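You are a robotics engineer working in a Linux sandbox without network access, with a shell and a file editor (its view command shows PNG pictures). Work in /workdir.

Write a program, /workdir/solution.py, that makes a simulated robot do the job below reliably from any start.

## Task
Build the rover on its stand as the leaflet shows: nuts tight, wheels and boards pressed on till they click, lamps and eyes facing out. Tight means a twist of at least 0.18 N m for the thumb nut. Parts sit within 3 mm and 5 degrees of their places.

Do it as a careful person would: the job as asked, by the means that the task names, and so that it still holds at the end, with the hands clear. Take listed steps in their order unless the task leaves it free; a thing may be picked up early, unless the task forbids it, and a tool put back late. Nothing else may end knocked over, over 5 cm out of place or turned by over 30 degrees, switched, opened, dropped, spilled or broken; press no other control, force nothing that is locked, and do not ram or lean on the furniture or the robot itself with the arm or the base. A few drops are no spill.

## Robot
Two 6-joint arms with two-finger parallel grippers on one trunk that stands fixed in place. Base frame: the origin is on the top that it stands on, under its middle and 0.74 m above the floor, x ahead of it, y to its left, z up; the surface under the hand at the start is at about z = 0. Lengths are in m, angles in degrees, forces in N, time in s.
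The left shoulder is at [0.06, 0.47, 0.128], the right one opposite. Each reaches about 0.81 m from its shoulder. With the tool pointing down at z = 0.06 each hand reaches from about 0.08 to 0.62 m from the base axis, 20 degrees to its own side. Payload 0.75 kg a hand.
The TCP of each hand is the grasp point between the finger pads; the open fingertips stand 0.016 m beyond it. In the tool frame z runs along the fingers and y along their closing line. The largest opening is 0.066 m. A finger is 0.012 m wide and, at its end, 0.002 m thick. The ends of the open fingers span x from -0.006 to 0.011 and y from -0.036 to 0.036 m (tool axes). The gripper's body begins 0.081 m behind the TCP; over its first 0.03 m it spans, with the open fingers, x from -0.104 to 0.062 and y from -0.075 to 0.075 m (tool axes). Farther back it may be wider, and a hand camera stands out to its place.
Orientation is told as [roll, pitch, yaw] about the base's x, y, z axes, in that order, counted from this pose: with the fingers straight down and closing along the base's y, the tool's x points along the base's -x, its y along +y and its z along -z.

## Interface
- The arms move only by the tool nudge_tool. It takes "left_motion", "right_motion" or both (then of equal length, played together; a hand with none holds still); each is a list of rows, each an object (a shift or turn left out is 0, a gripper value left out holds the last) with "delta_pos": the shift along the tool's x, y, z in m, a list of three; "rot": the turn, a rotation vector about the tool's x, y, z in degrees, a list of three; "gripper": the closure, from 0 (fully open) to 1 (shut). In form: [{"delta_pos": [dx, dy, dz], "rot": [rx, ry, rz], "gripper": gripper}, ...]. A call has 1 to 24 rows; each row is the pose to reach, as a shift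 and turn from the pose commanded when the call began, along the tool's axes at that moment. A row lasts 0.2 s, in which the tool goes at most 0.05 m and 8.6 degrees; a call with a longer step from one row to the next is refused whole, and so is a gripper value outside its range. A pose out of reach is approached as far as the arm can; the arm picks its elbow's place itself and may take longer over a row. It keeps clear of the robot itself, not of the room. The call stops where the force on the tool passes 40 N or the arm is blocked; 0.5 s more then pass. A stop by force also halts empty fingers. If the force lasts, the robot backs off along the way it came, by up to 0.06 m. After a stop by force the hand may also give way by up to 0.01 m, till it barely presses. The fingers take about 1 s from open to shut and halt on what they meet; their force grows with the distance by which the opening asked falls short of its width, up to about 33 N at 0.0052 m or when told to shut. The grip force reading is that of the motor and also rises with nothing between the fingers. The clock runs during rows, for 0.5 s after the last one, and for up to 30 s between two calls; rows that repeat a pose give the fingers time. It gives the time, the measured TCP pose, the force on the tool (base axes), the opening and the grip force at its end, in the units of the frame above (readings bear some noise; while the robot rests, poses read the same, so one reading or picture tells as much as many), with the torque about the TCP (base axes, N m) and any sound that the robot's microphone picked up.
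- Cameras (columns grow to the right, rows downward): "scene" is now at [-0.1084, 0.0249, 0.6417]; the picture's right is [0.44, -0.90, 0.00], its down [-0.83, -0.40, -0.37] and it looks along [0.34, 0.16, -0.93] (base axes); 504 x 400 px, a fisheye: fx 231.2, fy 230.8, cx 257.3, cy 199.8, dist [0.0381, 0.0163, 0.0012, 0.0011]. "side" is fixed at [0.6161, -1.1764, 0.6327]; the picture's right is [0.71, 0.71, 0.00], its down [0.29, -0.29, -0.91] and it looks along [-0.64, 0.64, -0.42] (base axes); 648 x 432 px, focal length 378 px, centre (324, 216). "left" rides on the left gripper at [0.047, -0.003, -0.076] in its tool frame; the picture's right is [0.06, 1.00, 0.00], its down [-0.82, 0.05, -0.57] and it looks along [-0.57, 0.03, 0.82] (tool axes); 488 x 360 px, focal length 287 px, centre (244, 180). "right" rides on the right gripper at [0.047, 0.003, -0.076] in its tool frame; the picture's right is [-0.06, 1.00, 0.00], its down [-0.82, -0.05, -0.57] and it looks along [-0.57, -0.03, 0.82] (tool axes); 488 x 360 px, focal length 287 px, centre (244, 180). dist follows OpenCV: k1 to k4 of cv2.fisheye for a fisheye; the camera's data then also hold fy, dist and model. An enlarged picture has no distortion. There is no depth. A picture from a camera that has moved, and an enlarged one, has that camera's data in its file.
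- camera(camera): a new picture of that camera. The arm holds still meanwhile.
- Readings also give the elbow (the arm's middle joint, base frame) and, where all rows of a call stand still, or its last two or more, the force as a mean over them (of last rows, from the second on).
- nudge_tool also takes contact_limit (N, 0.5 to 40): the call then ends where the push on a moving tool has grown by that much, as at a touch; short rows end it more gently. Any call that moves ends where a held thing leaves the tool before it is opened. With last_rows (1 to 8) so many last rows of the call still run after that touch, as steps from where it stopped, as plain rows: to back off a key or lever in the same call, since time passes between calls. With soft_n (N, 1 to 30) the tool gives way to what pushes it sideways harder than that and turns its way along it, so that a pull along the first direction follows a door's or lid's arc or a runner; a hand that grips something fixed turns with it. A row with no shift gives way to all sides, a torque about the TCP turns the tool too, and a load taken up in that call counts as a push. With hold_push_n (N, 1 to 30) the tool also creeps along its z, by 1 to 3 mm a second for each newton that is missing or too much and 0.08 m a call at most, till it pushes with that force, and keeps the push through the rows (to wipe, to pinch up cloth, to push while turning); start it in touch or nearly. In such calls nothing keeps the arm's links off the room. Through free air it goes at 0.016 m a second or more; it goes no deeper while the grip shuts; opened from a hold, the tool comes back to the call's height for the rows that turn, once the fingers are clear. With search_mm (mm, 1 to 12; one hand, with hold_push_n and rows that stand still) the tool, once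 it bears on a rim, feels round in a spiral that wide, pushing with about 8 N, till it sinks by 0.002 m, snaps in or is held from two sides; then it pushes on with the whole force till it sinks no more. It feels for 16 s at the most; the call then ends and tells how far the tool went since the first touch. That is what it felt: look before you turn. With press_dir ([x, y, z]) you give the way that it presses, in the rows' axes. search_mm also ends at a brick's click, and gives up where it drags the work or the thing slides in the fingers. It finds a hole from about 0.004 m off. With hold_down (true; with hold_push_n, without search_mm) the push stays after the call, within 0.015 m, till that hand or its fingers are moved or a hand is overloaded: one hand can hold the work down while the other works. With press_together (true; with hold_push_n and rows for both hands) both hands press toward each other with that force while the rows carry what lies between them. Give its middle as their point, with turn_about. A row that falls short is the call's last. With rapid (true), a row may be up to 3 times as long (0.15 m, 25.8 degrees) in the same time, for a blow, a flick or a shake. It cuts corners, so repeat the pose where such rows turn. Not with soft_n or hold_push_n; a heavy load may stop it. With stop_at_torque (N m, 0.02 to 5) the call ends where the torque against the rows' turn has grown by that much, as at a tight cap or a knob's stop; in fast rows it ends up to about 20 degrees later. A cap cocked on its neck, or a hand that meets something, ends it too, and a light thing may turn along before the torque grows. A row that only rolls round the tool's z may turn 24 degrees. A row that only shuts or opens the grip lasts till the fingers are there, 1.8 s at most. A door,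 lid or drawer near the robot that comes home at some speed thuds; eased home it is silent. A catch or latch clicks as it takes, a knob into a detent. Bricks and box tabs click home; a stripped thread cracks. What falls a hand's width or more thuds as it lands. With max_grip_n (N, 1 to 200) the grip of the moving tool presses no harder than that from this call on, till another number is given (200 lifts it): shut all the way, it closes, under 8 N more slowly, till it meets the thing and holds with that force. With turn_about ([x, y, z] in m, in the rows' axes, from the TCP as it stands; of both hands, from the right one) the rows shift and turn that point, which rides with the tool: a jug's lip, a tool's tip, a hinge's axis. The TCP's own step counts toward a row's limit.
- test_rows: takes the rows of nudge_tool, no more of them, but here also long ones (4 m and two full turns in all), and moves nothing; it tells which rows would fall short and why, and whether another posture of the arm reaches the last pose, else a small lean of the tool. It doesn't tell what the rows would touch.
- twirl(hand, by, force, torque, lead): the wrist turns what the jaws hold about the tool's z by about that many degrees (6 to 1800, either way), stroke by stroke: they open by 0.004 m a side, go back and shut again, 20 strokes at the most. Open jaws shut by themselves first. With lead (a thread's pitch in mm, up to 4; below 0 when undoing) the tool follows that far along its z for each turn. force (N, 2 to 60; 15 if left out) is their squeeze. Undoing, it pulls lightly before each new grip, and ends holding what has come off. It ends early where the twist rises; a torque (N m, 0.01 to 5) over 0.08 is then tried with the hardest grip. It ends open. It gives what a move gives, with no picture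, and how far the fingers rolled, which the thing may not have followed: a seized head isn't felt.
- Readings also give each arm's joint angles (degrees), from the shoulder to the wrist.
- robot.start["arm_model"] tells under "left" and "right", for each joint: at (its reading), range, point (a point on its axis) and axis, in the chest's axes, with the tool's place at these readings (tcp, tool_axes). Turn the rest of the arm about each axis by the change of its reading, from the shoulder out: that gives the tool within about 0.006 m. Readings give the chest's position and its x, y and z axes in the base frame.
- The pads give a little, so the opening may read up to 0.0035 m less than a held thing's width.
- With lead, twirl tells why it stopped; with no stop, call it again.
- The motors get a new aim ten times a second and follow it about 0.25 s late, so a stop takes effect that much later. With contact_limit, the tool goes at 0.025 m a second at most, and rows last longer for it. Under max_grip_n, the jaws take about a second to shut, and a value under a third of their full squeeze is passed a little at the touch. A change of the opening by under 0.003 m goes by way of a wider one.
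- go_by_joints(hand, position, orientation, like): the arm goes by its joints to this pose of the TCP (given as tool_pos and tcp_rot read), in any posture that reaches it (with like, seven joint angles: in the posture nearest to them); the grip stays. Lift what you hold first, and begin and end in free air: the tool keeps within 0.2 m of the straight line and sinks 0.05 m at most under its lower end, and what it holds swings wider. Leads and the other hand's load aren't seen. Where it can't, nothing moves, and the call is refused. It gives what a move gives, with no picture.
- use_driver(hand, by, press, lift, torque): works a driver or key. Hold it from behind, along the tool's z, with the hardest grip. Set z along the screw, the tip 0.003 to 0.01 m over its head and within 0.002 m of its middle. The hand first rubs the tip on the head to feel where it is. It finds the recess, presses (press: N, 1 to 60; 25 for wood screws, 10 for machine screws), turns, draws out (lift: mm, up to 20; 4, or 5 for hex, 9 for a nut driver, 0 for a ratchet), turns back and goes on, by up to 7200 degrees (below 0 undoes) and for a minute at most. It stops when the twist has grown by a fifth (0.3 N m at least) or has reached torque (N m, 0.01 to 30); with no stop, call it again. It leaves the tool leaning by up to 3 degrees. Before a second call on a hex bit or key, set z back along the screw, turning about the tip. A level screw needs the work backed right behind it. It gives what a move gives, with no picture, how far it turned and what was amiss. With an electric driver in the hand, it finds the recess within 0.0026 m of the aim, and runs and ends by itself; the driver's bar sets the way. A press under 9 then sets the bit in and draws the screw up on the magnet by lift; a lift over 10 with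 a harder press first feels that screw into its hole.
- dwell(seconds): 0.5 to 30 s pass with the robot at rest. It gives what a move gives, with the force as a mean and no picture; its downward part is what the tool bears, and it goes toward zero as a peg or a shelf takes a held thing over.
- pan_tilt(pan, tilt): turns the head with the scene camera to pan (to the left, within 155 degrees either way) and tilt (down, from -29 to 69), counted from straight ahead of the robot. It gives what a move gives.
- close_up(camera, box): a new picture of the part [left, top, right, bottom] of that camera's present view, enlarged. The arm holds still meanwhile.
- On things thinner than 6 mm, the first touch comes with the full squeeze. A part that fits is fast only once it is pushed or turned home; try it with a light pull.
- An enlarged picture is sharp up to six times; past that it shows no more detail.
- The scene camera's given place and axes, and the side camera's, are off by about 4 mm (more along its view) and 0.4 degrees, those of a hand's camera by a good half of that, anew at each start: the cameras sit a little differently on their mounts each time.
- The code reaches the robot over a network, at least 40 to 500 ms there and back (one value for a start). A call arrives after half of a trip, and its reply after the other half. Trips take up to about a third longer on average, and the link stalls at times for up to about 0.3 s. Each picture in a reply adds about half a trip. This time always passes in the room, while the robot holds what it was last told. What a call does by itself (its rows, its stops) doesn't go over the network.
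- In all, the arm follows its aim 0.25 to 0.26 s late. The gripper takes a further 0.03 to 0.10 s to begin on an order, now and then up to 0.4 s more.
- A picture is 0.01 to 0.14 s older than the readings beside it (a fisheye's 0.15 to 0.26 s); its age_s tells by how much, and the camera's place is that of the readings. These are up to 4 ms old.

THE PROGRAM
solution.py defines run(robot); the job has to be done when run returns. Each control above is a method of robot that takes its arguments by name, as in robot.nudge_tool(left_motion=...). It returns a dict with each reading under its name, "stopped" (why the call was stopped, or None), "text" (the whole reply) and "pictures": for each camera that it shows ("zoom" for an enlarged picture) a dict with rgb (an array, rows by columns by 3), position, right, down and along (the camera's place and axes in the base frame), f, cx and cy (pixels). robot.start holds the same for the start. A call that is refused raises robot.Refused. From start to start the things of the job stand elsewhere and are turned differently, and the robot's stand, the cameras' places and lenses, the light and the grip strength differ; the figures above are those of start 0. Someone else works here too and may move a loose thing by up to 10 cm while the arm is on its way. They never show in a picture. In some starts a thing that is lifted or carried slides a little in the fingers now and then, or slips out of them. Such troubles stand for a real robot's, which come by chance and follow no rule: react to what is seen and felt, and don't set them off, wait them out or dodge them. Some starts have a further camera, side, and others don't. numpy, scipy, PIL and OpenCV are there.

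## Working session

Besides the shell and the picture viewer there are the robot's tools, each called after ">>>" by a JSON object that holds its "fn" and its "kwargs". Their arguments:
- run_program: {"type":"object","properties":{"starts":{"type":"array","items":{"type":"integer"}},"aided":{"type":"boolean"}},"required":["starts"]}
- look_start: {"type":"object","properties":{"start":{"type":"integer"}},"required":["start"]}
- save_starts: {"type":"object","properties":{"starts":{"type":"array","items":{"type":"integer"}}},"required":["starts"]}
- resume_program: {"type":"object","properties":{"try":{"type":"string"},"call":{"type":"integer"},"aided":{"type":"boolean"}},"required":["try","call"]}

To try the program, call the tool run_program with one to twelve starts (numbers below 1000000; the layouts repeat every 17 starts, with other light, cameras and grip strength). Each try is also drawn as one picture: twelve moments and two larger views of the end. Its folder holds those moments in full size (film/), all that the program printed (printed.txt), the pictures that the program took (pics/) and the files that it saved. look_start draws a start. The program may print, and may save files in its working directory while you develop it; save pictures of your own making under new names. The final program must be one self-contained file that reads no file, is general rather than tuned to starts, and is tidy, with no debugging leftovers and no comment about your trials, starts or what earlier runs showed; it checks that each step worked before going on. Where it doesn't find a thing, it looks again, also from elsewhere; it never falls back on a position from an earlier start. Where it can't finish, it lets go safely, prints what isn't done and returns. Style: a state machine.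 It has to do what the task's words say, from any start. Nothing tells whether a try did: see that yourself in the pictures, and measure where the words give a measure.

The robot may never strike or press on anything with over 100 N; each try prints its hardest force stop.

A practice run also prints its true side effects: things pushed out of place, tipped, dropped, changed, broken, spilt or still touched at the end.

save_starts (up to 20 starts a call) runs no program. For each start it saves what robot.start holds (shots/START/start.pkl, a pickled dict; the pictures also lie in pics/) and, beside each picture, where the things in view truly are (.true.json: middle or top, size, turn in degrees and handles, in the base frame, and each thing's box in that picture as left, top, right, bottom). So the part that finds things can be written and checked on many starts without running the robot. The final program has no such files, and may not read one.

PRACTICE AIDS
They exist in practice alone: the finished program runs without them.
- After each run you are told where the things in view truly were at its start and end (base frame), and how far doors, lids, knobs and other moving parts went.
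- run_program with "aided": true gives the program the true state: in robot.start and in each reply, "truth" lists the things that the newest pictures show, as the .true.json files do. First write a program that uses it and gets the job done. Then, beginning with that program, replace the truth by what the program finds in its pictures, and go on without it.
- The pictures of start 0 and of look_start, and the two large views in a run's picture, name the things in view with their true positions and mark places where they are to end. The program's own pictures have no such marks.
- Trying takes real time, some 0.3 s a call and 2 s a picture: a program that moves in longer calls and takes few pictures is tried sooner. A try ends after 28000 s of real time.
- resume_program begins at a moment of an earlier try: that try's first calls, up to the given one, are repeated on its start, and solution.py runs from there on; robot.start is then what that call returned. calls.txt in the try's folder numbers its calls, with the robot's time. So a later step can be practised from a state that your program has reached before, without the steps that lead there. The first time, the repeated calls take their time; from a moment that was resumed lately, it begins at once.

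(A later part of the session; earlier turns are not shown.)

```bash
cd /workdir && cat src/e_arm.py
```

```text
# ---------------------------------------------------------------- the arms
# A hand's frame lies between the fingertips: y along the closing line, z up the fingers,
# x away from the hand's camera.

TCP_TO_HAND = shift(2.9, 0, 16) @ turn(y=180)


def tcp_pose(reply, side):
    axes = Rotation.from_euler('xyz', reply[side + '_tcp_rot'], degrees=True).as_matrix()
    return rigid(axes, np.multiply(reply[side + '_tool_pos'], 1e3)) @ turn(y=180)


def camera_pose(picture):
    return rigid(np.transpose([picture['right'], picture['down'], picture['along']]),
                 np.multiply(picture['position'], 1e3))


class Chain:
    """The kinematics of an arm's six joints."""

    JOINTS = [0, 1, 3, 4, 5, 6]
    LINK_KG = np.array([0, 0.8, 0.32, 0.41, 0.12, 0.65])

    def __init__(self, model, chest):
        self.at, self.limits = (np.array(model[key])[self.JOINTS] for key in ('at', 'range'))
        self.points = (np.array(model['point'])[self.JOINTS] + chest) * 1e3
        self.axes = unit(np.array(model['axis'])[self.JOINTS])
        self.hand = rigid(np.transpose(model['tool_axes']), np.add(model['tcp'], chest) * 1e3) @ TCP_TO_HAND

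    def links(self, joints):
        """The hand's pose, and a point on each joint's axis with that axis."""
        pose, points, axes = np.eye(4), [], []
        for point, axis, angle in zip(self.points, self.axes, joints - self.at):
            points.append(carry(pose, point))
            axes.append(pose[:3, :3] @ axis)
            pose = pose @ pivot(point, axis * angle)
        return pose @ self.hand, np.array(points), np.array(axes)

    def forward(self, joints):
        return self.links(joints)[0]

    def jacobian(self, joints):
        """The hand's pose, and its motion along and about its own axes for a degree of each joint."""
        pose, points, axes = self.links(joints)
        rotation = pose[:3, :3]
        return pose, np.hstack([np.radians(np.cross(axes, pose[:3, 3] - points)) @ rotation, axes @ rotation]).T

    def inverse(self, goal, joints):
        for _ in range(25):
            pose, jacobian = self.jacobian(joints)
            miss = untwist(inv(pose) @ goal)
            if np.abs(miss).max() < 2e-3:
                break
            change = np.linalg.solve(jacobian.T @ jacobian + 1e-4 * np.eye(6), jacobian.T @ miss)
            joints = joints + change / max(1, np.abs(change).max() / 25)
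        return joints

    def loads(self, joints):
        """The torque of the arm's weight about each joint, in N m."""
        _, points, axes = self.links(joints)
        middles = (points + np.vstack([points[1:], points[-1:]])) / 2
        levers = np.array([self.LINK_KG[j:] @ (middles[j:] - points[j]) for j in range(6)])
        return dot(np.cross(levers, [0, 0, -9.81e-3]), axes)


class Calibration:
    """A Kalman filter for where a hand truly is: it learns each joint's offset and sag, the
    shoulder's place, and a rest that holds only near the present posture."""

    OFFSET, SAG, SHOULDER, REST = slice(0, 6), slice(6, 12), slice(12, 15), slice(15, 21)
    REST_DOUBT = np.array([1, 1, 1, 0.2, 0.2, 0.25])
    PLAY = np.array([0.15, 0.15, 0.15, 0.05, 0.05, 0.05])

    def __init__(self, chain, joints):
        self.chain, self.joints, self.state = chain, joints, np.zeros(21)
        self.state[self.SAG] = 0, 0.03, 0.2, 0, 0, 0
        self.covariance = np.diag(np.r_[[2.5] * 6, 0.01, 0.1, 0.3, 1, 1, 0.01, 6, 6, 3, self.REST_DOUBT] ** 2)

    def bend(self, joints):
        return self.state[self.OFFSET] + self.state[self.SAG] * self.chain.loads(joints)

    def pose(self, joints):
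        return (shift(*self.state[self.SHOULDER]) @ self.chain.forward(joints + self.bend(joints))
                @ twist(self.state[self.REST]))

    def inverse(self, pose, joints):
        goal = shift(*-self.state[self.SHOULDER]) @ pose @ inv(twist(self.state[self.REST]))
        bent = self.chain.inverse(goal, joints + self.bend(joints))
        return bent - self.bend(bent - self.bend(bent))

    def slopes(self, joints):
        pose, jacobian = self.chain.jacobian(joints + self.bend(joints))
        return np.hstack([jacobian, jacobian * self.chain.loads(joints),
                          np.vstack([pose[:3, :3].T, np.zeros((3, 3))]), np.eye(6)])

    def covariance_at(self, joints):
        """The covariance, grown by the way gone since the last look."""
        way = norm((joints - self.joints) * [1, 1, 1, 0.5, 0.5, 0.3])
        return self.covariance + np.diag(np.r_[np.zeros(15), self.REST_DOUBT ** 2 * (1 - np.exp(-way / 20))])

    def doubt(self, joints):
        slopes = self.slopes(joints)
        return np.sqrt(np.diag(slopes @ self.covariance_at(joints) @ slopes.T))

    def unsettle(self, point, place, angle):
        """Allow for the site being off by about `place`, and turned about `point` by about `angle`."""
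        ways = np.zeros((3, 21))
        ways[:2, self.SHOULDER] = place * np.eye(2, 3)
        ways[2, 0] = angle
        ways[2, self.SHOULDER] = np.radians(angle) * np.cross(self.chain.axes[0], self.chain.points[0] - point)
        self.covariance = self.covariance + ways.T @ ways

    def learn(self, joints, seen, covariance):
        before, self.covariance, self.joints = self.state, self.covariance_at(joints), joints
        for _ in range(3):
            slopes = self.slopes(self.joints)
            miss = untwist(inv(self.pose(self.joints)) @ seen) + slopes @ (self.state - before)
            gain = self.covariance @ slopes.T @ np.linalg.inv(
                slopes @ self.covariance @ slopes.T + covariance + np.diag(self.PLAY ** 2))
            self.state = before + gain @ miss
        self.covariance = (np.eye(21) - gain @ slopes) @ self.covariance


class Trouble(Exception):
    """Something did not work out."""


class Stopped(Trouble):
    """A move ended early."""


class Link:
    """Calls the robot and keeps the sounds that it tells of."""

    def __init__(self, robot):
        self.robot, self.start, self.sounds = robot, robot.start, []

    def call(self, control, **arguments):
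        try:
            reply = getattr(self.robot, control)(**arguments)
        except self.robot.Refused as refusal:
            raise Trouble(f'{control} was refused: {refusal}') from refusal
        self.sounds += re.findall(r'\w+', ' '.join(re.findall(r'heard: (.*)', reply['text'])))
        return reply


class Arm:
    """Moves a hand to true poses, leading each joint by what weight and friction hold back."""

    OPEN = 66.0
    LEAST_ELBOW_BEND = 27.0
    WALL_Y = 548.0  # the left elbow must stay short of the wall

    def __init__(self, link, side):
        self.link, self.side, start = link, side, link.start
        self.chain = Chain(start['arm_model'][side], start['chest position'])
        self.joints = np.array(start[side + '_joint angles'])[Chain.JOINTS]
        self.calibration, self.sites, self.site = Calibration(self.chain, self.joints), {}, None
        self.hand = Body(side + ' hand', shape=GRIPPER_BODY)
        mount = inv(tcp_pose(start, side) @ TCP_TO_HAND) @ camera_pose(start['pictures'][side])
        self.camera = Body(side, self.hand, mount)
        self.pads = Body('pads', self.hand)  # what a held part rides on
        self.fingers = [Body('finger', self.hand, shape=finger_shape(s)) for s in (1, -1)]
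        self.home = shift(340, np.sign(self.chain.points[0, 1]) * 380, 190)  # out of the head's view
        self.aim, self.trim, self.known = self.joints, np.zeros(6), set()
        self.note(start)

    def note(self, reply):
        """Take in the readings of a reply."""
        self.reply = reply
        rounded = np.array(reply[self.side + '_joint angles'])[Chain.JOINTS]
        pose, jacobian = self.chain.jacobian(rounded)
        weights = 1 / np.array([0.12, 0.12, 0.12, 0.04, 0.04, 0.04])
        miss, jacobian = untwist(inv(pose) @ tcp_pose(reply, self.side) @ TCP_TO_HAND) * weights, jacobian.T * weights
        self.joints = rounded + np.linalg.solve(jacobian @ jacobian.T + np.eye(6) / 0.04 ** 2, jacobian @ miss)
        self.hand.pose = self.calibration.pose(self.joints)
        self.set_opening(reply[self.side + '_gripper_width'] * 1e3)

    def work_at(self, site):
        """From now on, reckon the hand's pose against this tray or stand."""
        if site not in self.sites:
            self.sites[site] = copy.copy(self.calibration)
            self.sites[site].unsettle(site.pose[:3, 3], 3, 1)
        self.site, self.calibration = site, self.sites[site]
        self.note(self.reply)

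    def set_opening(self, opening):
        self.opening = opening
        for finger, s in zip(self.fingers, (1, -1)):
            finger.local = shift(y=s * opening / 2)

    def reset_aim(self):
        """Give the motors a known aim at the present pose."""
        self.aim = self.joints + self.drag(self.joints)[0]
        tcp = self.chain.forward(self.aim) @ inv(TCP_TO_HAND) @ turn(y=180)
        self.note(self.link.call(
            'go_by_joints', hand=self.side, position=(tcp[:3, 3] / 1e3).tolist(),
            orientation=Rotation.from_matrix(tcp[:3, :3]).as_euler('xyz', degrees=True).tolist(),
            like=list(self.reply[self.side + '_joint angles'])))

    # Postures

    def distance(self, pose):
        """How far a pose is from the shoulder, and a little more while the arm is parked."""
        return norm((pose[:3, 3] - self.chain.points[0])[:2]) + 100 * (norm((self.hand.pose - self.home)[:3, 3]) < 60)

    def posture(self, pose):
        """The joint readings, elbow up, that put the hand at a pose."""
        out = pose[:3, 3] - self.chain.points[0]
        seed = np.array([np.degrees(np.arctan2(out[1], out[0])) * self.chain.axes[0, 2], 0, 100, 0, 80, 0])
        seed[5] = heading(inv(self.chain.forward(seed)) @ pose) * dot(self.chain.axes[5], self.chain.hand[:3, 2])
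        joints = self.calibration.inverse(pose, seed)
        return np.r_[joints[:5], wrap(joints[5])]

    def strain(self, joints, pose):
        """1 where the arm is stretched too far for a pose, -1 where its elbow nears the wall."""
        if joints[2] < self.LEAST_ELBOW_BEND or norm((self.calibration.pose(joints) - pose)[:3, 3]) > 1:
            return 1
        return -int(self.chain.links(joints + self.calibration.bend(joints))[1][2, 1] > self.WALL_Y)

    def reaches(self, pose, spare=4.0):
        joints, limits = self.posture(pose), self.chain.limits
        return not self.strain(joints, pose) and bool(np.all((joints > limits[:, 0] + spare) & (joints < limits[:, 1] - spare)))

    def clears_body(self, pose):
        """Whether the robot would let the hand go to a pose, with a little to spare."""
        aim = self.chain.forward(self.posture(pose))
        inward = unit((self.chain.points[0] - aim[:3, 3]) * [1, 1, 0])
        rows = self.rows([shift(*4 * inward) @ shift(z=z) @ aim for z in (60, -2)])
        text = self.link.call('test_rows', **{self.side + '_motion': rows})['text']
        return 'fall short' not in text or ('another posture' in text and "robot's body" not in text)

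    def leaned(self, pose):
        """The pose, leaned about the fingertips as far as it takes to ease the arm."""
        across = np.cross([0, 0, 1], unit((self.chain.points[0] - pose[:3, 3]) * [1, 1, 0]))
        for _ in range(20):
            strain = self.strain(self.posture(pose), pose)
            if not strain:
                break
            pose = pivot(pose[:3, 3], across * 3 * strain) @ pose
        return pose

    def line(self, joints, goal):
        """Postures along the straight line from a posture to a pose."""
        first = self.calibration.pose(joints)
        way, postures = untwist(inv(first) @ goal), [joints]
        for share in np.linspace(0, 1, 2 + int(np.abs(way).max() / 6))[1:]:
            postures.append(self.calibration.inverse(first @ twist(way * share), postures[-1]))
        return postures

    def swing(self, joints, goal):
        """Postures along a level arc from a posture to a pose."""
        heights = np.linspace(self.calibration.pose(joints)[2, 3], goal[2, 3], 7)
        postures = []
        for between, height in zip(np.linspace(joints, self.posture(goal), 7), heights):
            pose = self.calibration.pose(between)
            postures.append(self.calibration.inverse(self.leaned(shift(z=height - pose[2, 3]) @ pose), between))
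        return postures

    def paced(self, postures, step):
        """One posture for each row: at most `step` mm apart, and closer at both ends."""
        poses = [self.chain.forward(joints) for joints in postures]
        ways = np.array([untwist(inv(a) @ b) for a, b in zip(poses, poses[1:])])
        gone = np.r_[0, np.cumsum(np.maximum(np.linalg.norm(ways[:, :3], axis=1),
                                             np.linalg.norm(ways[:, 3:], axis=1) * max(1, step / 7.2)))]
        for count in range(1, 400):
            ramp = np.minimum(np.arange(count), 8)
            steps = np.minimum(step, np.minimum(4 * 2.5 ** ramp, 1.5 * 2.5 ** ramp[::-1]))
            if steps.sum() >= gone[-1]:
                break
        marks = np.cumsum(steps) / steps.sum() * gone[-1]
        return list(np.transpose([np.interp(marks, gone, column) for column in np.transpose(postures)]))

    # Aims

    def drag(self, joints):
        """The middle and the half width of the range in which each motor's aim leaves its joint at rest."""
        loads = self.chain.loads(joints)
        return (self.trim - 0.11 * loads - [0, 0.24, 0, 0, 0, 0],
                0.07 * np.abs(loads) + [0.1, 0.28, 0.1, 0.12, 0.15, 0.1])

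    def rows(self, poses):
        back = TCP_TO_HAND @ inv(self.chain.forward(self.aim))
        steps = [untwist(back @ pose @ inv(TCP_TO_HAND)) for pose in poses]
        return [{'delta_pos': (step[:3] / 1e3).tolist(), 'rot': step[3:].tolist()} for step in steps]

    def send(self, aims, opening=None, **options):
        """Give the motors these aims, one for each row."""
        queue, before, pace = [], self.aim, 3 if options.get('rapid') else 1
        for aim in aims:
            way = untwist(inv(self.chain.forward(before)) @ self.chain.forward(aim))
            queue += list(np.linspace(before, aim, 2 + int(max(norm(way[:3]) / 44, norm(way[3:]) / 8.2) / pace))[1:])
            before = aim
        for first in range(0, len(queue), 24):
            batch = queue[first:first + 24]
            rows = self.rows([self.chain.forward(aim) for aim in batch])
            if opening is not None:
                rows[0]['gripper'] = float(np.clip(1 - opening / self.OPEN, 0, 1))
            self.note(self.link.call('nudge_tool', **{self.side + '_motion': rows}, **options))
            self.aim = batch[-1]
            if self.reply['stopped'] or 'commanded pose' in self.reply['text']:
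                self.aim = self.joints
                raise Stopped(self.reply['stopped'] or 'out of reach')

    def follow(self, postures, opening=None, sticking=1.0, **options):
        """Go through postures, one for each row."""
        aims, before = [], self.joints
        lead = self.aim - self.joints - self.drag(self.joints)[0]
        for joints in postures:
            middle, friction = self.drag(joints)
            friction = friction * sticking
            lead, before = np.clip(np.clip(lead, -friction, friction) + 8 * (joints - before), -friction, friction), joints
            aims.append(joints + middle + lead)
        self.send(aims, opening, **options)

    # Moves

    def move(self, goal, step=20.0, opening=None, free=True):
        """Go straight to a pose. What a move through free air misses trims the next."""
        postures = self.paced(self.line(self.joints, goal), step)
        self.follow(postures, opening)
        if free:
            self.trim = np.clip(0.9 * self.trim + 0.35 * (postures[-1] - self.joints), -0.5, 0.5)

    def travel(self, goal, height, opening=None):
        """Rise to a height, swing over, and come down to a pose."""
        here = self.hand.pose
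        postures = self.line(self.joints, self.leaned(shift(z=max(0, height - here[2, 3])) @ here))
        postures += self.swing(postures[-1], self.leaned(shift(z=max(0, height - goal[2, 3])) @ goal))
        postures += self.line(postures[-1], self.leaned(goal))
        self.trim = self.trim / 2
        self.follow(self.paced(postures, 36), opening)

    def wiggle(self, goal, way, radius):
        """Circle round a pose, across a way, and end in its middle."""
        first = unit(np.cross(way, [0.3, 0.5, 0.8]))
        postures = [self.joints]
        for row in range(1, 23):
            out = np.cos(row) * first + np.sin(row) * np.cross(way, first)
            postures.append(self.calibration.inverse(shift(*radius * np.sin(np.pi * row / 22) * out) @ goal, postures[-1]))
        self.follow(postures[1:])

    def settle(self, goal, across, along, way=(0, 0, 1), tries=6):
        """Move to a pose again and again till the hand is near enough, across and along a way."""
        for _ in range(tries):
            miss = goal[:3, 3] - self.hand.pose[:3, 3]
            turned = norm(untwist(inv(goal) @ self.hand.pose)[3:])
            if norm(np.cross(miss, way)) < across and abs(dot(miss, way)) < along and turned < 0.8:
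                break
            self.move(goal, 2)

    def relax(self):
        """Take off any push."""
        self.send(np.linspace(self.aim, self.joints + self.drag(self.joints)[0], 3)[1:])

    def grip(self, opening, **options):
        self.send([self.aim] * 2, opening, **options)

    def roll(self, wrist, opening, **options):
        """Set the opening, then turn the last joint alone to an angle."""
        aims = np.linspace(self.aim, np.r_[self.aim[:5], wrist], 2 + int(abs(wrist - self.aim[5]) / 23))
        self.send(aims, opening, rapid=True, **options)

    def farthest_roll(self, most):
        """The angle to which the last joint can go, by up to `most`, before the hand nears the robot's body."""
        for by in most, 0.7 * most, 0.4 * most:
            rows = [{'rot': [0, 0, float(-angle)]} for angle in np.linspace(0, by + 3 * np.sign(by), 7)[1:]]
            if 'fall short' not in self.link.call('test_rows', **{self.side + '_motion': rows})['text']:
                return self.aim[5] + by
        return self.aim[5] + 0.2 * most

    def twist(self):
        """The torque that the last joint bears beyond its friction, from its motor and from its lag, in N m."""
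        return (self.reply[self.side + '_wrist_torque'][2] + 0.125 * (self.joints - self.aim)[5]) / 2 - 0.06
```

```bash
cd /workdir && cat src/g_leaflet.py src/h_planner.py dev/harness.py dev/mock.py dev/lib.py tools/stub.py tools/build.sh tools/l.sh tools/lg.py tools/ov.py tools/tr.py tools/sub.py
```

```text
# ---------------------------------------------------------------- the leaflet

@dataclass
class Grip:
    """A way to hold a part: the pads meet it at `point`, `width` apart, with the hand turned
    by `yaw` and the fingertips `depth` beyond the point. Grips of low `cost` are preferred."""

    point: tuple
    yaw: float
    width: float
    depth: float
    cost: float = 0.0


@dataclass(eq=False)
class Step:
    """`part` goes to `seat` on `base`, along `way` in the base's axes. It first meets its
    lead-in `entry` before it is home; `finish` names the state that takes it from there."""

    part: str
    base: str
    seat: np.ndarray
    entry: float
    grips: tuple
    finish: str = 'lower'
    likes: tuple = (np.eye(4),)  # turns that leave the part as it is
    way: tuple = (0, 0, -1)

    @property
    def is_round(self):
        return len(self.likes) > 2


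EIGHTHS = tuple(turn(z=angle) for angle in range(0, 360, 45))
SPACER_LIKES = EIGHTHS + tuple(pivot(SPACER.middle, (180, 0, 0)) @ like for like in EIGHTHS)
WHEEL_LIKES = tuple(turn(y=angle) for angle in range(0, 360, 30))
MOTOR_GRIPS = (Grip((-1, 0, 16), 0, 18.8, 4.5), Grip((-0.15, 0, 14), 90, 63.5, 4.5, 6))
WHEEL_GRIPS = (Grip((0, 0, 0), 90, 59.6, 9),)
SPACER_GRIPS = tuple(Grip((0, 0, 20), yaw, 15.9, 7) for yaw in (0, 45, 90, 135))
BATTERY_GRIPS = (Grip((0, 0, 20), 90, 57.4, 5), Grip((0, 0, 26), 0, 33.6, 2.5, 3))
NUT_GRIPS = (Grip((-0.8, 0, 10), 0, 25.2, 4),)
COMPUTER_GRIPS = (Grip((0, 0, 8), 0, 29.6, 2.5), Grip((0, 0, 6), 90, 59.6, 3.5, 3))
GREEN_BOARD_GRIPS = (Grip((0, 0, 5), 0, 29.6, 3), Grip((0, 0, 6), 90, 60, 3, 3))
SMALL_BOARD_GRIPS = (Grip((0, 0, 6), 0, 21.7, 3.5), Grip((0, 0, 6), 90, 15.7, 3.5, 3))
BAR_GRIPS = (Grip((-1.5, 0, 11), 0, 51.6, 4), Grip((0, 0, 12), 90, 6.3, 4, 3))
FINDER_GRIPS = (Grip((0, 0, 14), 0, 43.8, 5), Grip((-3.5, 12, 18), 90, 15, 3, 3))

LEAFLET = (
    Step('chassis', 'stand', shift(z=31), 8, (Grip((-8, 0, 12), 0, 41, 6),)),
    Step('right motor', 'chassis', shift(9, -30, 3), 15.2, MOTOR_GRIPS),
    Step('left motor', 'chassis', shift(9, 30, 3), 15.2, MOTOR_GRIPS),
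    Step('right wheel', 'right motor', shift(-21, -27, 11.2), 7.3, WHEEL_GRIPS, 'press', WHEEL_LIKES, (0, 1, 0)),
    Step('left wheel', 'left motor', shift(-21, 27, 11.2) @ turn(z=180), 7.3, WHEEL_GRIPS, 'press', WHEEL_LIKES, (0, -1, 0)),
    Step('rear spacer', 'chassis', shift(54, 0, 3), 48, SPACER_GRIPS, likes=SPACER_LIKES),
    Step('front spacer', 'chassis', shift(-54, 0, 3), 48, SPACER_GRIPS, likes=SPACER_LIKES),
    Step('battery', 'chassis', shift(z=3), 15.2, BATTERY_GRIPS, likes=EIGHTHS[::4]),
    Step('deck', 'chassis', shift(z=37), 14, (Grip((-5, 0, 4), 0, 59.8, 5),)),
    Step('rear nut', 'chassis', shift(54, 0, 40), 11, NUT_GRIPS, 'screw', EIGHTHS),
    Step('front nut', 'chassis', shift(-54, 0, 40), 11, NUT_GRIPS, 'screw', EIGHTHS),
    Step('computer', 'deck', shift(z=3), 5.8, COMPUTER_GRIPS, 'press'),
    Step('green board', 'computer', shift(z=11), 4.3, GREEN_BOARD_GRIPS, 'press'),
    Step('purple board', 'green board', shift(18, 0, 9.8), 4.9, SMALL_BOARD_GRIPS, 'press'),
    Step('blue board', 'green board', shift(-18, 0, 9.8), 4.9, SMALL_BOARD_GRIPS, 'press'),
    Step('left light bar', 'deck', shift(0, 24.3, 3) @ turn(z=-90), 4.6, BAR_GRIPS),
    Step('right light bar', 'deck', shift(0, -24.3, 3) @ turn(z=90), 4.6, BAR_GRIPS),
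    Step('range finder', 'deck', shift(-76, 0, 3), 6.7, FINDER_GRIPS),
)


# ---------------------------------------------------------------- planning

@dataclass
class Plan:
    """How a step is done: by which arm, with the hand at `hold` in the part's frame, after
    that frame is renamed by the turn `like`."""

    step: Step
    arm: Arm
    width: float
    hold: np.ndarray
    like: np.ndarray


class Planner:
    """Finds an arm and a grip that take a part to its seat, or else to a better place."""

    TAKING_GAP, LEAVING_GAP = 16.0, 7.0  # how much wider than a part the fingers stand

    def __init__(self, bench, step):
        self.bench, self.step, self.part = bench, step, bench.named[step.part]
        self.likes, self.answers = step.likes, {}

    def plan(self):
        bench, step, part = self.bench, self.step, self.part
        if bench.is_entered(step):
            part.pose, self.likes = rigid(bench.seat(step)[:3, :3], part.pose[:3, 3]), step.likes[:1]
            return next(self.transfers(part.pose, [step], 32), None)
        ways = self.transfers(part.pose, [step], 32), self.relays(), self.transfers(part.pose, [step], 55)
        return next((plan for plans in ways for plan in plans), None)

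    def holds(self):
        """Each cost, width and hold. A steep hold takes the part at half height."""
        for grip, spin, tilt in product(self.step.grips, (0, 180), np.arange(-180, 180, 7.5)):
            steep = abs(tilt) > 32
            point = (*grip.point[:2], self.part.shape.middle[2]) if steep else grip.point
            for rank, depth in enumerate((grip.depth, 0, -2.5) if steep else [grip.depth]):
                hold = shift(*point) @ turn(z=grip.yaw + spin) @ turn(y=tilt) @ shift(z=-depth)
                yield grip.cost + 2 * rank, grip.width, hold

    def transfers(self, pose, steps, most_lean):
        """The plans that work for any of these steps from a pose, the easiest first."""
        def effort(hand):
            return lean(hand) / 10 + abs(heading(hand)) / 90

        seats, options = np.array([self.bench.seat(step) for step in steps]), []
        for like, (cost, width, hold) in product(self.likes, list(self.holds())):
            first = pose @ like @ hold
            if lean(first) < most_lean:
                cost += effort(first) + lean(like) / 30
                for index in np.flatnonzero(seats[:, 2] @ hold[:, 2] > np.cos(np.radians(most_lean))):
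                    last = seats[index] @ hold
                    options.append((cost + effort(last) + norm((last - first)[:2, 3]) / 100, steps[index], width, hold, like))
        options = sorted(options, key=itemgetter(0))[:6000]
        for arm in sorted(self.bench.arms, key=lambda arm: arm.distance(pose)):
            plans = (Plan(step, arm, *grasp) for _, step, *grasp in options)
            yield from (plan for plan in plans if self.works(plan, pose))

    def works(self, plan, pose):
        arm, step = plan.arm, plan.step
        first, last = pose @ plan.like @ plan.hold, self.bench.seat(step) @ plan.hold
        before = shift(*self.bench.way(step) * -(step.entry + 4)) @ last
        return ((step.finish != 'screw' or lean(plan.hold) < 1)
                and all(self.ask(Arm.reaches, arm, hand) for hand in (first, shift(z=22) @ first, last, before))
                and self.ask(self.has_room, arm, first, plan.width + self.LEAVING_GAP)
                and self.ask(self.has_room, arm, last, plan.width + self.LEAVING_GAP)
                and (step is self.step or self.helps(step))
                and all(self.ask(Arm.clears_body, arm, hand) for hand in (first, last)))

    def ask(self, question, arm, hand, *more):
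        """Ask a question about a hand's pose only once."""
        key = question, arm, tuple((hand * [100, 100, 100, 2]).round().ravel()), more
        if key not in self.answers:
            self.answers[key] = question(arm, hand, *more)
        return self.answers[key]

    def has_room(self, arm, hand, opening):
        return self.bench.room(arm, hand, min(Arm.OPEN, opening), self.part) > 0.7

    def helps(self, relay):
        """Whether a relay sets the part more upright, or where it can be taken to its seat."""
        if relay not in self.answers:
            self.answers[relay] = self.askew(self.part.pose) > 25 or any(self.transfers(self.bench.seat(relay), [self.step], 32))
        return self.answers[relay]

    def askew(self, pose):
        return min(lean(pose @ like) for like in self.likes)

    def relays(self):
        """The plans that set the part down to take it anew: where it was packed, or on free ground."""
        bench, part = self.bench, self.part
        rests = [rest for rest in part.shape.resting_poses() if lean(rest) < max(25, self.askew(part.pose) - 45)]
        spots = [part.middle[:2], *product((110, 170, 230), range(-240, 241, 60))]
        poses = [shift(*spot, bench.ground(spot)) @ turn(z=angle) @ rest
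                 for spot, rest, angle in product(spots, rests, range(0, 360, 45))]
        poses = [bench.packed(part), *(pose for pose in poses if bench.is_free(part, pose))]
        yield from self.transfers(part.pose, [self.setting_down(pose) for pose in poses], 55 if self.askew(part.pose) > 25 else 32)

    def setting_down(self, pose):
        site = self.bench.site_near(pose[:3, 3])
        return replace(self.step, base=site.name, seat=inv(site.pose) @ pose, entry=8, finish='lower', way=(0, 0, -1))
# development wrapper: logs states, moves and fits; saves overlays and checkpoints for resume_program
import lib,traceback
from lib import *
G=type('G',(),dict(n=0,clock=0.,robot=None,job=None,k=0,f=None,truth=None,quiet=False))
def say(*a):
    if G.f is None: G.f=open('log.txt','a')
    print(f'{G.n:4d} {G.clock:6.0f}',*[' '.join(str(x).split()) for x in a],file=G.f,flush=True)
SKIP=('left_','right_','clock','chest','head pan','left joints','right joints','truth')
def wrapper(): return W
class Wrap:
    def __reduce__(s): return (wrapper,())
    def __getattr__(s,n):
        if n.startswith('__'): raise AttributeError(n)
        if n in('start','Refused'): return getattr(G.robot,n)
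        def f(**k):
            G.n+=1
            try: r=getattr(G.robot,n)(**k)
            except G.robot.Refused as e: say('!! refused',n,e);raise
            G.clock=r.get('clock',G.clock)
            if r.get('truth'): G.truth=r['truth']
            if n not in('camera','close_up','test_rows') or 'heard' in r['text']:
                t=[l for l in r['text'].split('\n') if l and not l.startswith(SKIP) and l!='every row is in reach']
                if t: say('  >>',n,' | '.join(t)[:600])
            return r
        return f
W=Wrap()
def hook(cls,name,after):
    old=getattr(cls,name)
    def new(self,*a,**k):
        if G.job is None: return old(self,*a,**k)
        pre=after(self,None,a,k,True);r=old(self,*a,**k);after(self,(r,pre),a,k,False);return r
    setattr(cls,name,new)
def h_locate(B,r,a,k,before):
    views,bodies,mover=a[:3]
    if before: return mover.local
    fit,first=r;J=G.job;G.k+=1;extra=''
    if G.quiet: return
    if J.todo and J.plan and bodies==[J.part]:
        P=J.part;e=untwist(inv(J.seat())@P.pose);extra=f'| seat {e.round(1)}' if norm(e[:3])<100 else ''
        if P.rides_on(J.arm.hand): extra+=f' hold {untwist(inv(J.arm.hand.pose)@P.pose@J.plan.hold).round(1)}'
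    say(f'  fit#{G.k}',mover.name,untwist(inv(first)@mover.local).round(1),'m %.2f/%d'%fit.match(),extra)
    for i,v in enumerate(views):
        if not hasattr(v,'im'): v.im=gam(v.rgb);v.file=f'ov/{G.n-len(views)+1+i:04d}_{J.todo[0].part.replace(" ","-") if J.todo else "end"}_{J.state}.jpg'
    for e in fit.edges:
        for p,b in zip(e.view.project(e.world())[0],e.misses(2.)[1]):
            cv2.circle(e.view.im,tuple((p*16).astype(int).tolist()),11,((0,255,0) if len(bodies)>1 else (0,220,255)) if b>.35 else (255,0,255),-1,cv2.LINE_AA,4)
    for v in views: cv2.imwrite(v.file,v.im[:,:,::-1] if v.camera.rides_on(B.head) else v.im[::-1,::-1,::-1],[1,92])
def h_move(A,r,a,k,before):
    if not before: say('  move',A.side[0],'to',a[0][:3,3].round(),'miss',untwist(inv(a[0])@A.hand.pose).round(1),'F',np.round(A.reply[A.side+'_ft_force']))
def h_wiggle(A,r,a,k,before):
    if before: return A.hand.pose
    say('  wiggle',a[2],'went',untwist(inv(r[1])@A.hand.pose).round(1),'F',np.round(A.reply[A.side+'_ft_force']))
def h_grip(A,r,a,k,before):
    if before: return A.hand.pose
    say('  grip',a[0],'->',round(A.opening,1),A.reply[A.side+'_finger_force'],'went',untwist(inv(r[1])@A.hand.pose).round(1))
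def h_cand(B,r,a,k,before):
    G.quiet=before
    if before: return time.time()
    part,views=a[:2];keep=part.pose
    say('  candidates %.0fs'%(time.time()-r[1]),*[f'{s:.2f} {carry(p,part.shape.middle).round()} {untwist(p)[3:].round()};' for s,p in r[0][:4]])
    pickle.dump((G.job,a),open(f'raw/cand{G.n:04d}.pk','wb'))
    im=gam(views[0].rgb)
    for (s,p),c in zip(r[0],((0,255,0),(0,220,255),(255,0,255))):
        part.pose=p;e=Edges(views[0],[part],[part],3)
        for q in e.pixels: cv2.circle(im,tuple((q*16).astype(int).tolist()),8,c,-1,cv2.LINE_AA,4)
    part.pose=keep;cv2.imwrite(f'ov/{G.n:04d}_cand.jpg',im[:,:,::-1])
hook(Bench,'candidates',h_cand)
_roll=Arm.roll
def roll(a,w,opening,**k):
    try: _roll(a,w,opening,**k)
    finally:
        J=G.job;say('  roll','%.1f'%a.joints[5],'lag',(a.aim-a.joints)[5].round(2),'axis',(carry(a.hand.pose,[2.9,0,0])-J.seat()[:3,3]).round(1),'T',a.reply[a.side+'_wrist_torque'][2],round(a.twist(),2),round(a.opening,1))
Arm.roll=roll
def _ti(s,*a):
    Exception.__init__(s,*a);say('!! trouble',type(s).__name__,*a)
Trouble.__init__=_ti
def h_refind(B,r,a,k,before):
    if not before: say('  refind',a[0].name,a[0].pose[:3,3].round(1),round(heading(a[0].pose),1),r[0])
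hook(Bench,'refind',h_refind)
hook(Bench,'locate',h_locate);hook(Arm,'move',h_move);hook(Arm,'travel',h_move);hook(Arm,'wiggle',h_wiggle);hook(Arm,'grip',h_grip)
def setstate(J,s):
    J.__dict__['state']=s
    if G.job is not J: return
    say('==',s,J.todo[0].part if J.todo else '',f'{J.arm.side[0]} yaw {heading(J.part.pose@J.plan.hold):.0f}>{heading(J.seat()@J.plan.hold):.0f} tilt {lean(J.plan.hold):.0f} w {J.plan.width} {J.plan.step.finish if J.is_final() else J.seat()[:3,3].round()}' if s=='approach' else '')
    pickle.dump(J,open(f'ck/{G.n:04d}.pkl','wb'))
    if G.stop and G.stop(J): raise SystemError('stop')
Job.state=property(lambda J:J.__dict__['state'],setstate)
_views=Bench.views
def views(B,arm,*a,**k):
    V=_views(B,arm,*a,**k)
    pickle.dump((arm.side,[(cv2.imencode('.png',v.rgb)[1],v.f,v.centre,v.camera.local) for v in V],{b.name:(b.parent and b.parent.name,b.local) for b in B.things+[arm.pads]},arm.hand.pose,arm.opening,arm.calibration.doubt(arm.joints),G.job.state,G.job.todo and G.job.todo[0].part,G.truth,arm.site and arm.site.name,arm.joints,arm.calibration.state),open(f'raw/{G.n:04d}.pkl','wb'))
    return V
Bench.views=views
SH={}
for nm,(sh,ps) in PACKING.items(): SH[nm]=sh;SH.update({k:v[0] for k,v in ps.items()})
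def getshape(k): return SH.get(k)
Shape.__reduce__=lambda s:(getshape,(next((k for k,v in SH.items() if v is s),None),))
def go(robot,resume=None,prep=None,stop=None):
    G.robot=robot;G.stop=stop;t0=time.time()
    for d in('ov','ck','raw'): os.makedirs(d,exist_ok=True)
    if resume:
        J=pickle.load(open(resume,'rb'));G.n=int(resume[-8:-4]);F=Bench(W,J.arms);J.bench.stand.shape=F.stand.shape;J.bench.table.shape=F.table.shape
        fin=J.plan and J.todo and J.is_final();J.todo=[t if t.finish=='squeeze' else s for t in J.todo for s in LEAFLET if s.part==t.part]
        if fin: J.plan.step=J.todo[0]
        for a in J.arms:
            a.hand.shape=GRIPPER_BODY
            for f,s in zip(a.fingers,(1,-1)): f.shape=finger_shape(s)
    else: J=Job(W)
    G.job=J
    try:
        if prep: prep(J)
        J.run()
    except Exception as e:
        say('!!',repr(e));G.f.write(traceback.format_exc())
        try:
            W.dwell(seconds=2);r=W.camera(camera='scene');pickle.dump((r,W.camera(camera=J.arm.side)),open('end.pkl','wb'))
        except Exception: pass
        print('FAILED',J.state,J.todo and J.todo[0].part,repr(e))
    print(f'real {time.time()-t0:.0f} left {len(J.todo)}')
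# kinematic mock robot with a flat-shaded renderer: catches code errors offline. usage: mock.py START [regex of parts] [drop:part:rest ...]
import harness,shutil
from lib import *
rng=np.random.default_rng(0)
def render(scene,pose,f,cx,cy,w,h):
    k=1.5;u,v=np.meshgrid((np.arange(int(w/k))+.5)*w/int(w/k),(np.arange(int(h/k))+.5)*h/int(h/k));rays=unit(np.stack([(u-cx)/f,(v-cy)/f,u*0+1],-1).reshape(-1,3))@pose[:3,:3].T
    d,wh,so,col=cast(scene[::-1],pose[:3,3],rays);P=(rays*np.minimum(d,2000)[:,None]).reshape(*u.shape,3)
    n=unit(np.cross(np.gradient(P,axis=0),np.gradient(P,axis=1)));im=np.nan_to_num(col,nan=165).reshape(P.shape)*(.85+.15*np.abs(n[...,2:]))
    return np.clip(cv2.resize(im,(w,h),interpolation=cv2.INTER_LINEAR)+rng.normal(0,1.5,(h,w,3)),0,255).astype(np.uint8)
class Mock:
    class Refused(Exception): pass
    def __init__(s,st,drops={}):
        import dry
        J=dry.job(st);s.start=J.link.start;s.B=J.bench;s.A={a.side:a for a in J.arms};s.held={};s.sounds=[];s.latched=set();s.turn={};s.drops=drops;s.clock=0
        for a in J.arms: a.calibration.state[:6]=rng.normal(0,.7,6);a.T=0;a.hand.pose=a.calibration.pose(a.joints)
    def reply(s,stopped=None):
        s.clock+=1;r=dict(stopped=stopped,text='heard: '+', '.join(s.sounds) if s.sounds else '',clock=s.clock);s.sounds=[]
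        for k,a in s.A.items():
            t=a.chain.forward(a.joints)@inv(TCP_TO_HAND)@turn(y=180)
            r.update({k+'_tool_pos':t[:3,3]/1e3,k+'_tcp_rot':Rotation.from_matrix(t[:3,:3]).as_euler('xyz',degrees=True),k+'_joint angles':np.insert(a.joints,2,0).round(1),k+'_gripper_width':a.opening/1e3,k+'_ft_force':[0,0,0],k+'_wrist_torque':[0,0,a.T],k+'_finger_force':0})
        return r
    def seat(s,p): st=next(x for x in LEAFLET if x.part==p.name);b=s.B.named[st.base];return st,b,b.pose@st.seat
    def to(s,a,pose):
        q6=a.joints[5];a.aim=a.chain.inverse(pose,a.aim);a.joints=a.aim-a.drag(a.aim)[0]+np.clip(a.joints-a.aim+a.drag(a.aim)[0],-a.drag(a.aim)[1],a.drag(a.aim)[1]);a.hand.pose=a.calibration.pose(a.joints);p=s.held.get(a.side);a.T=0
        if not p: return
        st,b,seat=s.seat(p);way=b.pose[:3,:3]@st.way;d=(seat-p.pose)[:3,3];floor=6.2 if st.finish=='screw' else 0
        if p.parent is not a.hand:
            s.turn[p]=s.turn.get(p,0)+q6-a.joints[5];p.pose=seat@shift(z=max(0,6.2-s.turn[p]/360));a.T=max(0,s.turn[p]-2200)*.04;return
        over=floor-dot(d,way) if norm(np.cross(d,way))<4 else 0
        if norm(np.cross(d,way))>=4:
            way=np.array([0,0,-1.]);k=s.B.packed(p);over=k[2,3]-p.pose[2,3] if norm((k-p.pose)[:2,3])<5 and lean(p.pose)<5 else s.B.ground(p.middle[:2])-carry(p.pose,p.shape.corner)[:,2].min()
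        elif over>0 and st.finish=='press' and p not in s.latched: s.latched.add(p);s.sounds+=['snap']+['pop']*(p.name=='green board');s.latched-={s.B.named['computer']} if p.name=='green board' else set()
        if over>0: a.hand.pose=shift(*-over*way)@a.hand.pose;a.joints=a.calibration.inverse(a.hand.pose,a.joints)
        if p.name in s.drops and p.pose[2,3]>60:
            m=p.middle[:2]+rng.normal(0,8,2);rest=p.shape.resting_poses()[s.drops.pop(p.name)];p.attach(None);s.held.pop(a.side);a.set_opening(0)
            for _ in range(300):
                p.pose=shift(*m,s.B.ground(m))@turn(z=rng.uniform(-180,180))@rest;m=m+rng.normal(0,5,2)
                if s.B.is_free(p,p.pose): break
            harness.say('MOCK drop',p.middle.round(),untwist(p.pose)[3:].round());return 'the held thing left the tool'
    def nudge_tool(s,left_motion=None,right_motion=None,**k):
        a=s.A['left' if left_motion else 'right'];rows=left_motion or right_motion;assert len(rows)<=24;t=a.chain.forward(a.aim)@inv(TCP_TO_HAND)
        for r in rows:
            if 'gripper' in r: s.grip(a,66*(1-r['gripper']))
            stop=s.to(a,t@twist(np.r_[np.multiply(r['delta_pos'],1e3),r['rot']])@TCP_TO_HAND)
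            if stop: return s.reply(stop)
        return s.reply()
    def grip(s,a,o):
        p=s.held.get(a.side)
        if o>0:
            a.set_opening(o)
            if p:
                st,b,seat=s.seat(p);near=norm((seat-p.pose)[:3,3]);p.attach(b if near<9 else None);s.held.pop(a.side)
                if near<3: p.pose=seat
        elif not p:
            w=a.opening;a.set_opening(0);D={p:[min(cast([p],carry(a.hand.pose,[x,w/2*k,1]),-k*a.hand.pose[None,:3,1])[0][0] for x in(-4,0,4)) for k in(1,-1)] for p in s.B.parts}
            for p,d in sorted(D.items(),key=lambda x:sum(x[1])):
                if sum(d)<w:
                    a.set_opening((41 if p.name=='chassis' else w-sum(d))-1);s.held[a.side]=p;st,b,seat=s.seat(p)
                    if st.finish=='press' and p.parent is b and p not in s.latched: s.latched.add(p);s.sounds+=['snap']
                    if not(st.finish=='screw' and p.parent is b): p.attach(a.hand);p.local=shift(y=(d[0]-d[1])/2*(p.name!='chassis'))@p.local
                    break
    def go_by_joints(s,hand,position,orientation,like):
        s.to(s.A[hand],tcp_pose({hand+'_tcp_rot':orientation,hand+'_tool_pos':position},hand)@TCP_TO_HAND);return s.reply()
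    def pan_tilt(s,**k): return s.reply()
    dwell=pan_tilt
    def test_rows(s,**k): return {'text':'every row is in reach'}
    def camera(s,camera,box=None):
        pose=s.B.head.pose if camera=='scene' else s.A[camera].camera.pose;p=dict(s.start['pictures'][camera]);h,w=p['rgb'].shape[:2]
        if box and camera=='scene':
            d=np.array([(box[0]+box[2])/2-p['cx'],(box[1]+box[3])/2-p['cy']])/p['f'];d=d*np.tan(norm(d))/norm(d);w=h=504;p.update(f=760,cx=252-760*d[0],cy=252-760*d[1])
        elif box: k=w/(box[2]-box[0]);p.update(f=p['f']*k,cx=(p['cx']-box[0])*k,cy=(p['cy']-box[1])*k)
        p.update(position=pose[:3,3]/1e3,right=pose[:3,0],down=pose[:3,1],along=pose[:3,2])
        if box or camera!='scene': p['rgb']=render(s.B.scene(),pose,p['f'],p['cx'],p['cy'],w,h)
        return dict(text='',pictures={'zoom' if box else camera:p})
    close_up=camera
if __name__=='__main__':
    st=int(sys.argv[1]);d=f'/workdir/runs/mock_start{st}';shutil.rmtree(d,ignore_errors=True);os.makedirs(d);os.chdir(d)
    M=Mock(st,{x.split(':')[0]:int(x.split(':')[1]) for x in sys.argv[3:]})
    def prep(J):
        J.todo=[t for t in J.todo if re.search(sys.argv[2] if len(sys.argv)>2 else '',t.part)]
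        for t in LEAFLET[:LEAFLET.index(J.todo[-1])]:
            if t not in J.todo:
                for B in(J.bench,M.B): B.named[t.part].parent=B.named[t.base];B.named[t.part].local=t.seat
        import lib;lib.LEAFLET=LEAFLET[:LEAFLET.index(J.todo[-1])+1]
    harness.go(M,prep=prep)
import os,glob
os.environ.setdefault('OPENBLAS_NUM_THREADS','1')
for _f in sorted(glob.glob('/workdir/src/*.py')):
    exec(compile(open(_f).read(),_f,'exec'))
import pickle,sys,time
sys.path.insert(0,'/workdir/tools')
from show import tile,gam
cv2.setNumThreads(1)
np.set_printoptions(precision=2,suppress=True,linewidth=200)
def overlay(e,k=2,flip=False):
    im=cv2.resize(gam(e.view.rgb),None,fx=k,fy=k,interpolation=cv2.INTER_CUBIC)
    px=e.view.project(e.world())[0];bel=e.misses(2.)[1] if hasattr(e,'found') else np.ones(len(e))
    for p,b,c in zip(px,bel,e.clear):
        cv2.circle(im,tuple((((p+.5)*k-.5)*16).astype(int).tolist()),int(10+6*k),((0,255,0) if c else (0,200,255)) if b>.35 else (255,0,255),-1,cv2.LINE_AA,4)
    return np.ascontiguousarray(im[::-1,::-1]) if flip else im
class Rec:
    """robot wrapper that logs every call"""
    def __init__(s,robot): s.r=robot;s.start=robot.start;s.Refused=robot.Refused;s.log=[('start',{},robot.start,None)];s.tag=None
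    def __getattr__(s,n):
        if n.startswith('__'): raise AttributeError(n)
        def f(**k):
            r=getattr(s.r,n)(**k);s.log.append((n,k,r,s.tag));return r
        return f
    def save(s): pickle.dump(s.log,open('log.pkl','wb'))
import sys
sys.path.insert(0,'/workdir/dev')
import harness
def run(robot): harness.go(robot)
# concatenates src/*.py into the self-contained solution.py
cat /workdir/src/*.py > /workdir/solution.py && python3 -c "import ast;ast.parse(open('/workdir/solution.py').read())" && wc -l /workdir/solution.py
# usage: l.sh RUN from to [grep -v pattern] [width]
python3 /workdir/tools/lg.py $1 $2 $3 | sed -E 's/ \| seat / s/; s/ hold / h/; s/^([0-9]+) (pads|middle) \[[^]]*\] m (.*[sh]\[)/\1 m \3/; s/nudge_tool //' | grep -v -E "${4:-^[0-9]+ H\[}" | cut -c1-${5:-110}
# usage: lg.py RUN from to [regex]  compact log
import sys,re
a,b=int(sys.argv[2]),int(sys.argv[3]);pat=sys.argv[4] if len(sys.argv)>4 else ''
for l in open(f'/workdir/runs/{sys.argv[1]}/log.txt'):
    m=re.match(r' *(\d+) +(\d+) (.*)',l)
    if m and a<=int(m[1])<=b and re.search(pat,l):
        t=re.sub(r'fit#\d+ ','',m[3]);t=re.sub(r'-0\.(?=[ \]])','0',t);t=re.sub(r'(\d)\.(?=[ \]])',r'\1',t);t=re.sub(r'(?<![\d])0\.(\d)',r'.\1',t);t=t.replace('[ ','[').replace(' ]',']');t=re.sub(r'(left|right) hand \[','H[',t);t=re.sub(r'move . to \[\S+ \S+ (\S+)\] miss',r'mv z\1',t)
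        print(m[1],t)
# usage: ov.py RUN regex|a-b [cols] [scale] [step]  -> tmp/a.png
import sys,glob,re,os,numpy as np
from PIL import Image
from show import tile
F=[]
for run,pat in (x.split(':') for x in sys.argv[1].split('+')):
    fs=sorted(glob.glob(f'/workdir/runs/{run}/ov/*.jpg'));m=re.fullmatch(r'(\d+)-(\d+)',pat);num=lambda f:int(os.path.basename(f)[:4])
    F+=[f for f in fs if (int(m[1])<=num(f)<=int(m[2]) if m else num(f) in map(int,pat.split(',')) if re.fullmatch(r'[\d,]+',pat) else re.search(pat,os.path.basename(f)))]
a=sys.argv[2:]+[None]*3;F=F[::int(a[2] or 1)][:24]
tile([np.array(Image.open(f)) for f in F],[f.split('/')[-3][9:]+' '+os.path.basename(f)[:-4] for f in F],'/workdir/tmp/a.png',int(a[0] or 4),float(a[1] or .8))
# usage: tr.py RUN from to regex : truth at the looks
import sys,pickle,glob,re,os,numpy as np
a,b=int(sys.argv[2]),int(sys.argv[3]);last=None
for f in sorted(glob.glob(f'/workdir/runs/{sys.argv[1]}/raw/*.pkl')):
    n=int(os.path.basename(f)[:4])
    if a<=n<=b:
        r=pickle.load(open(f,'rb'))
        s='; '.join(f"{t['name'].split()[-1] if len(sys.argv)<6 else t['name']} {' '.join('%g'%round(v*1e3,1) for v in t['centre'])} y{t['yaw']:g} t{t.get('tilt')}" for t in r[8] or [] if re.search(sys.argv[4],t['name']))
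        if s!=last: print(n,r[6],s)
        last=s
def sub(p,*pairs):
    p='/workdir/'+p;s=open(p).read()
    for a,b in pairs:
        assert a in s,(p,a);s=s.replace(a,b)
    open(p,'w').write(s)
def between(p,a,b,new):
    p='/workdir/'+p;s=open(p).read();i=s.index(a);j=s.index(b,i+1) if b else len(s);open(p,'w').write(s[:i]+new+s[j:])
```

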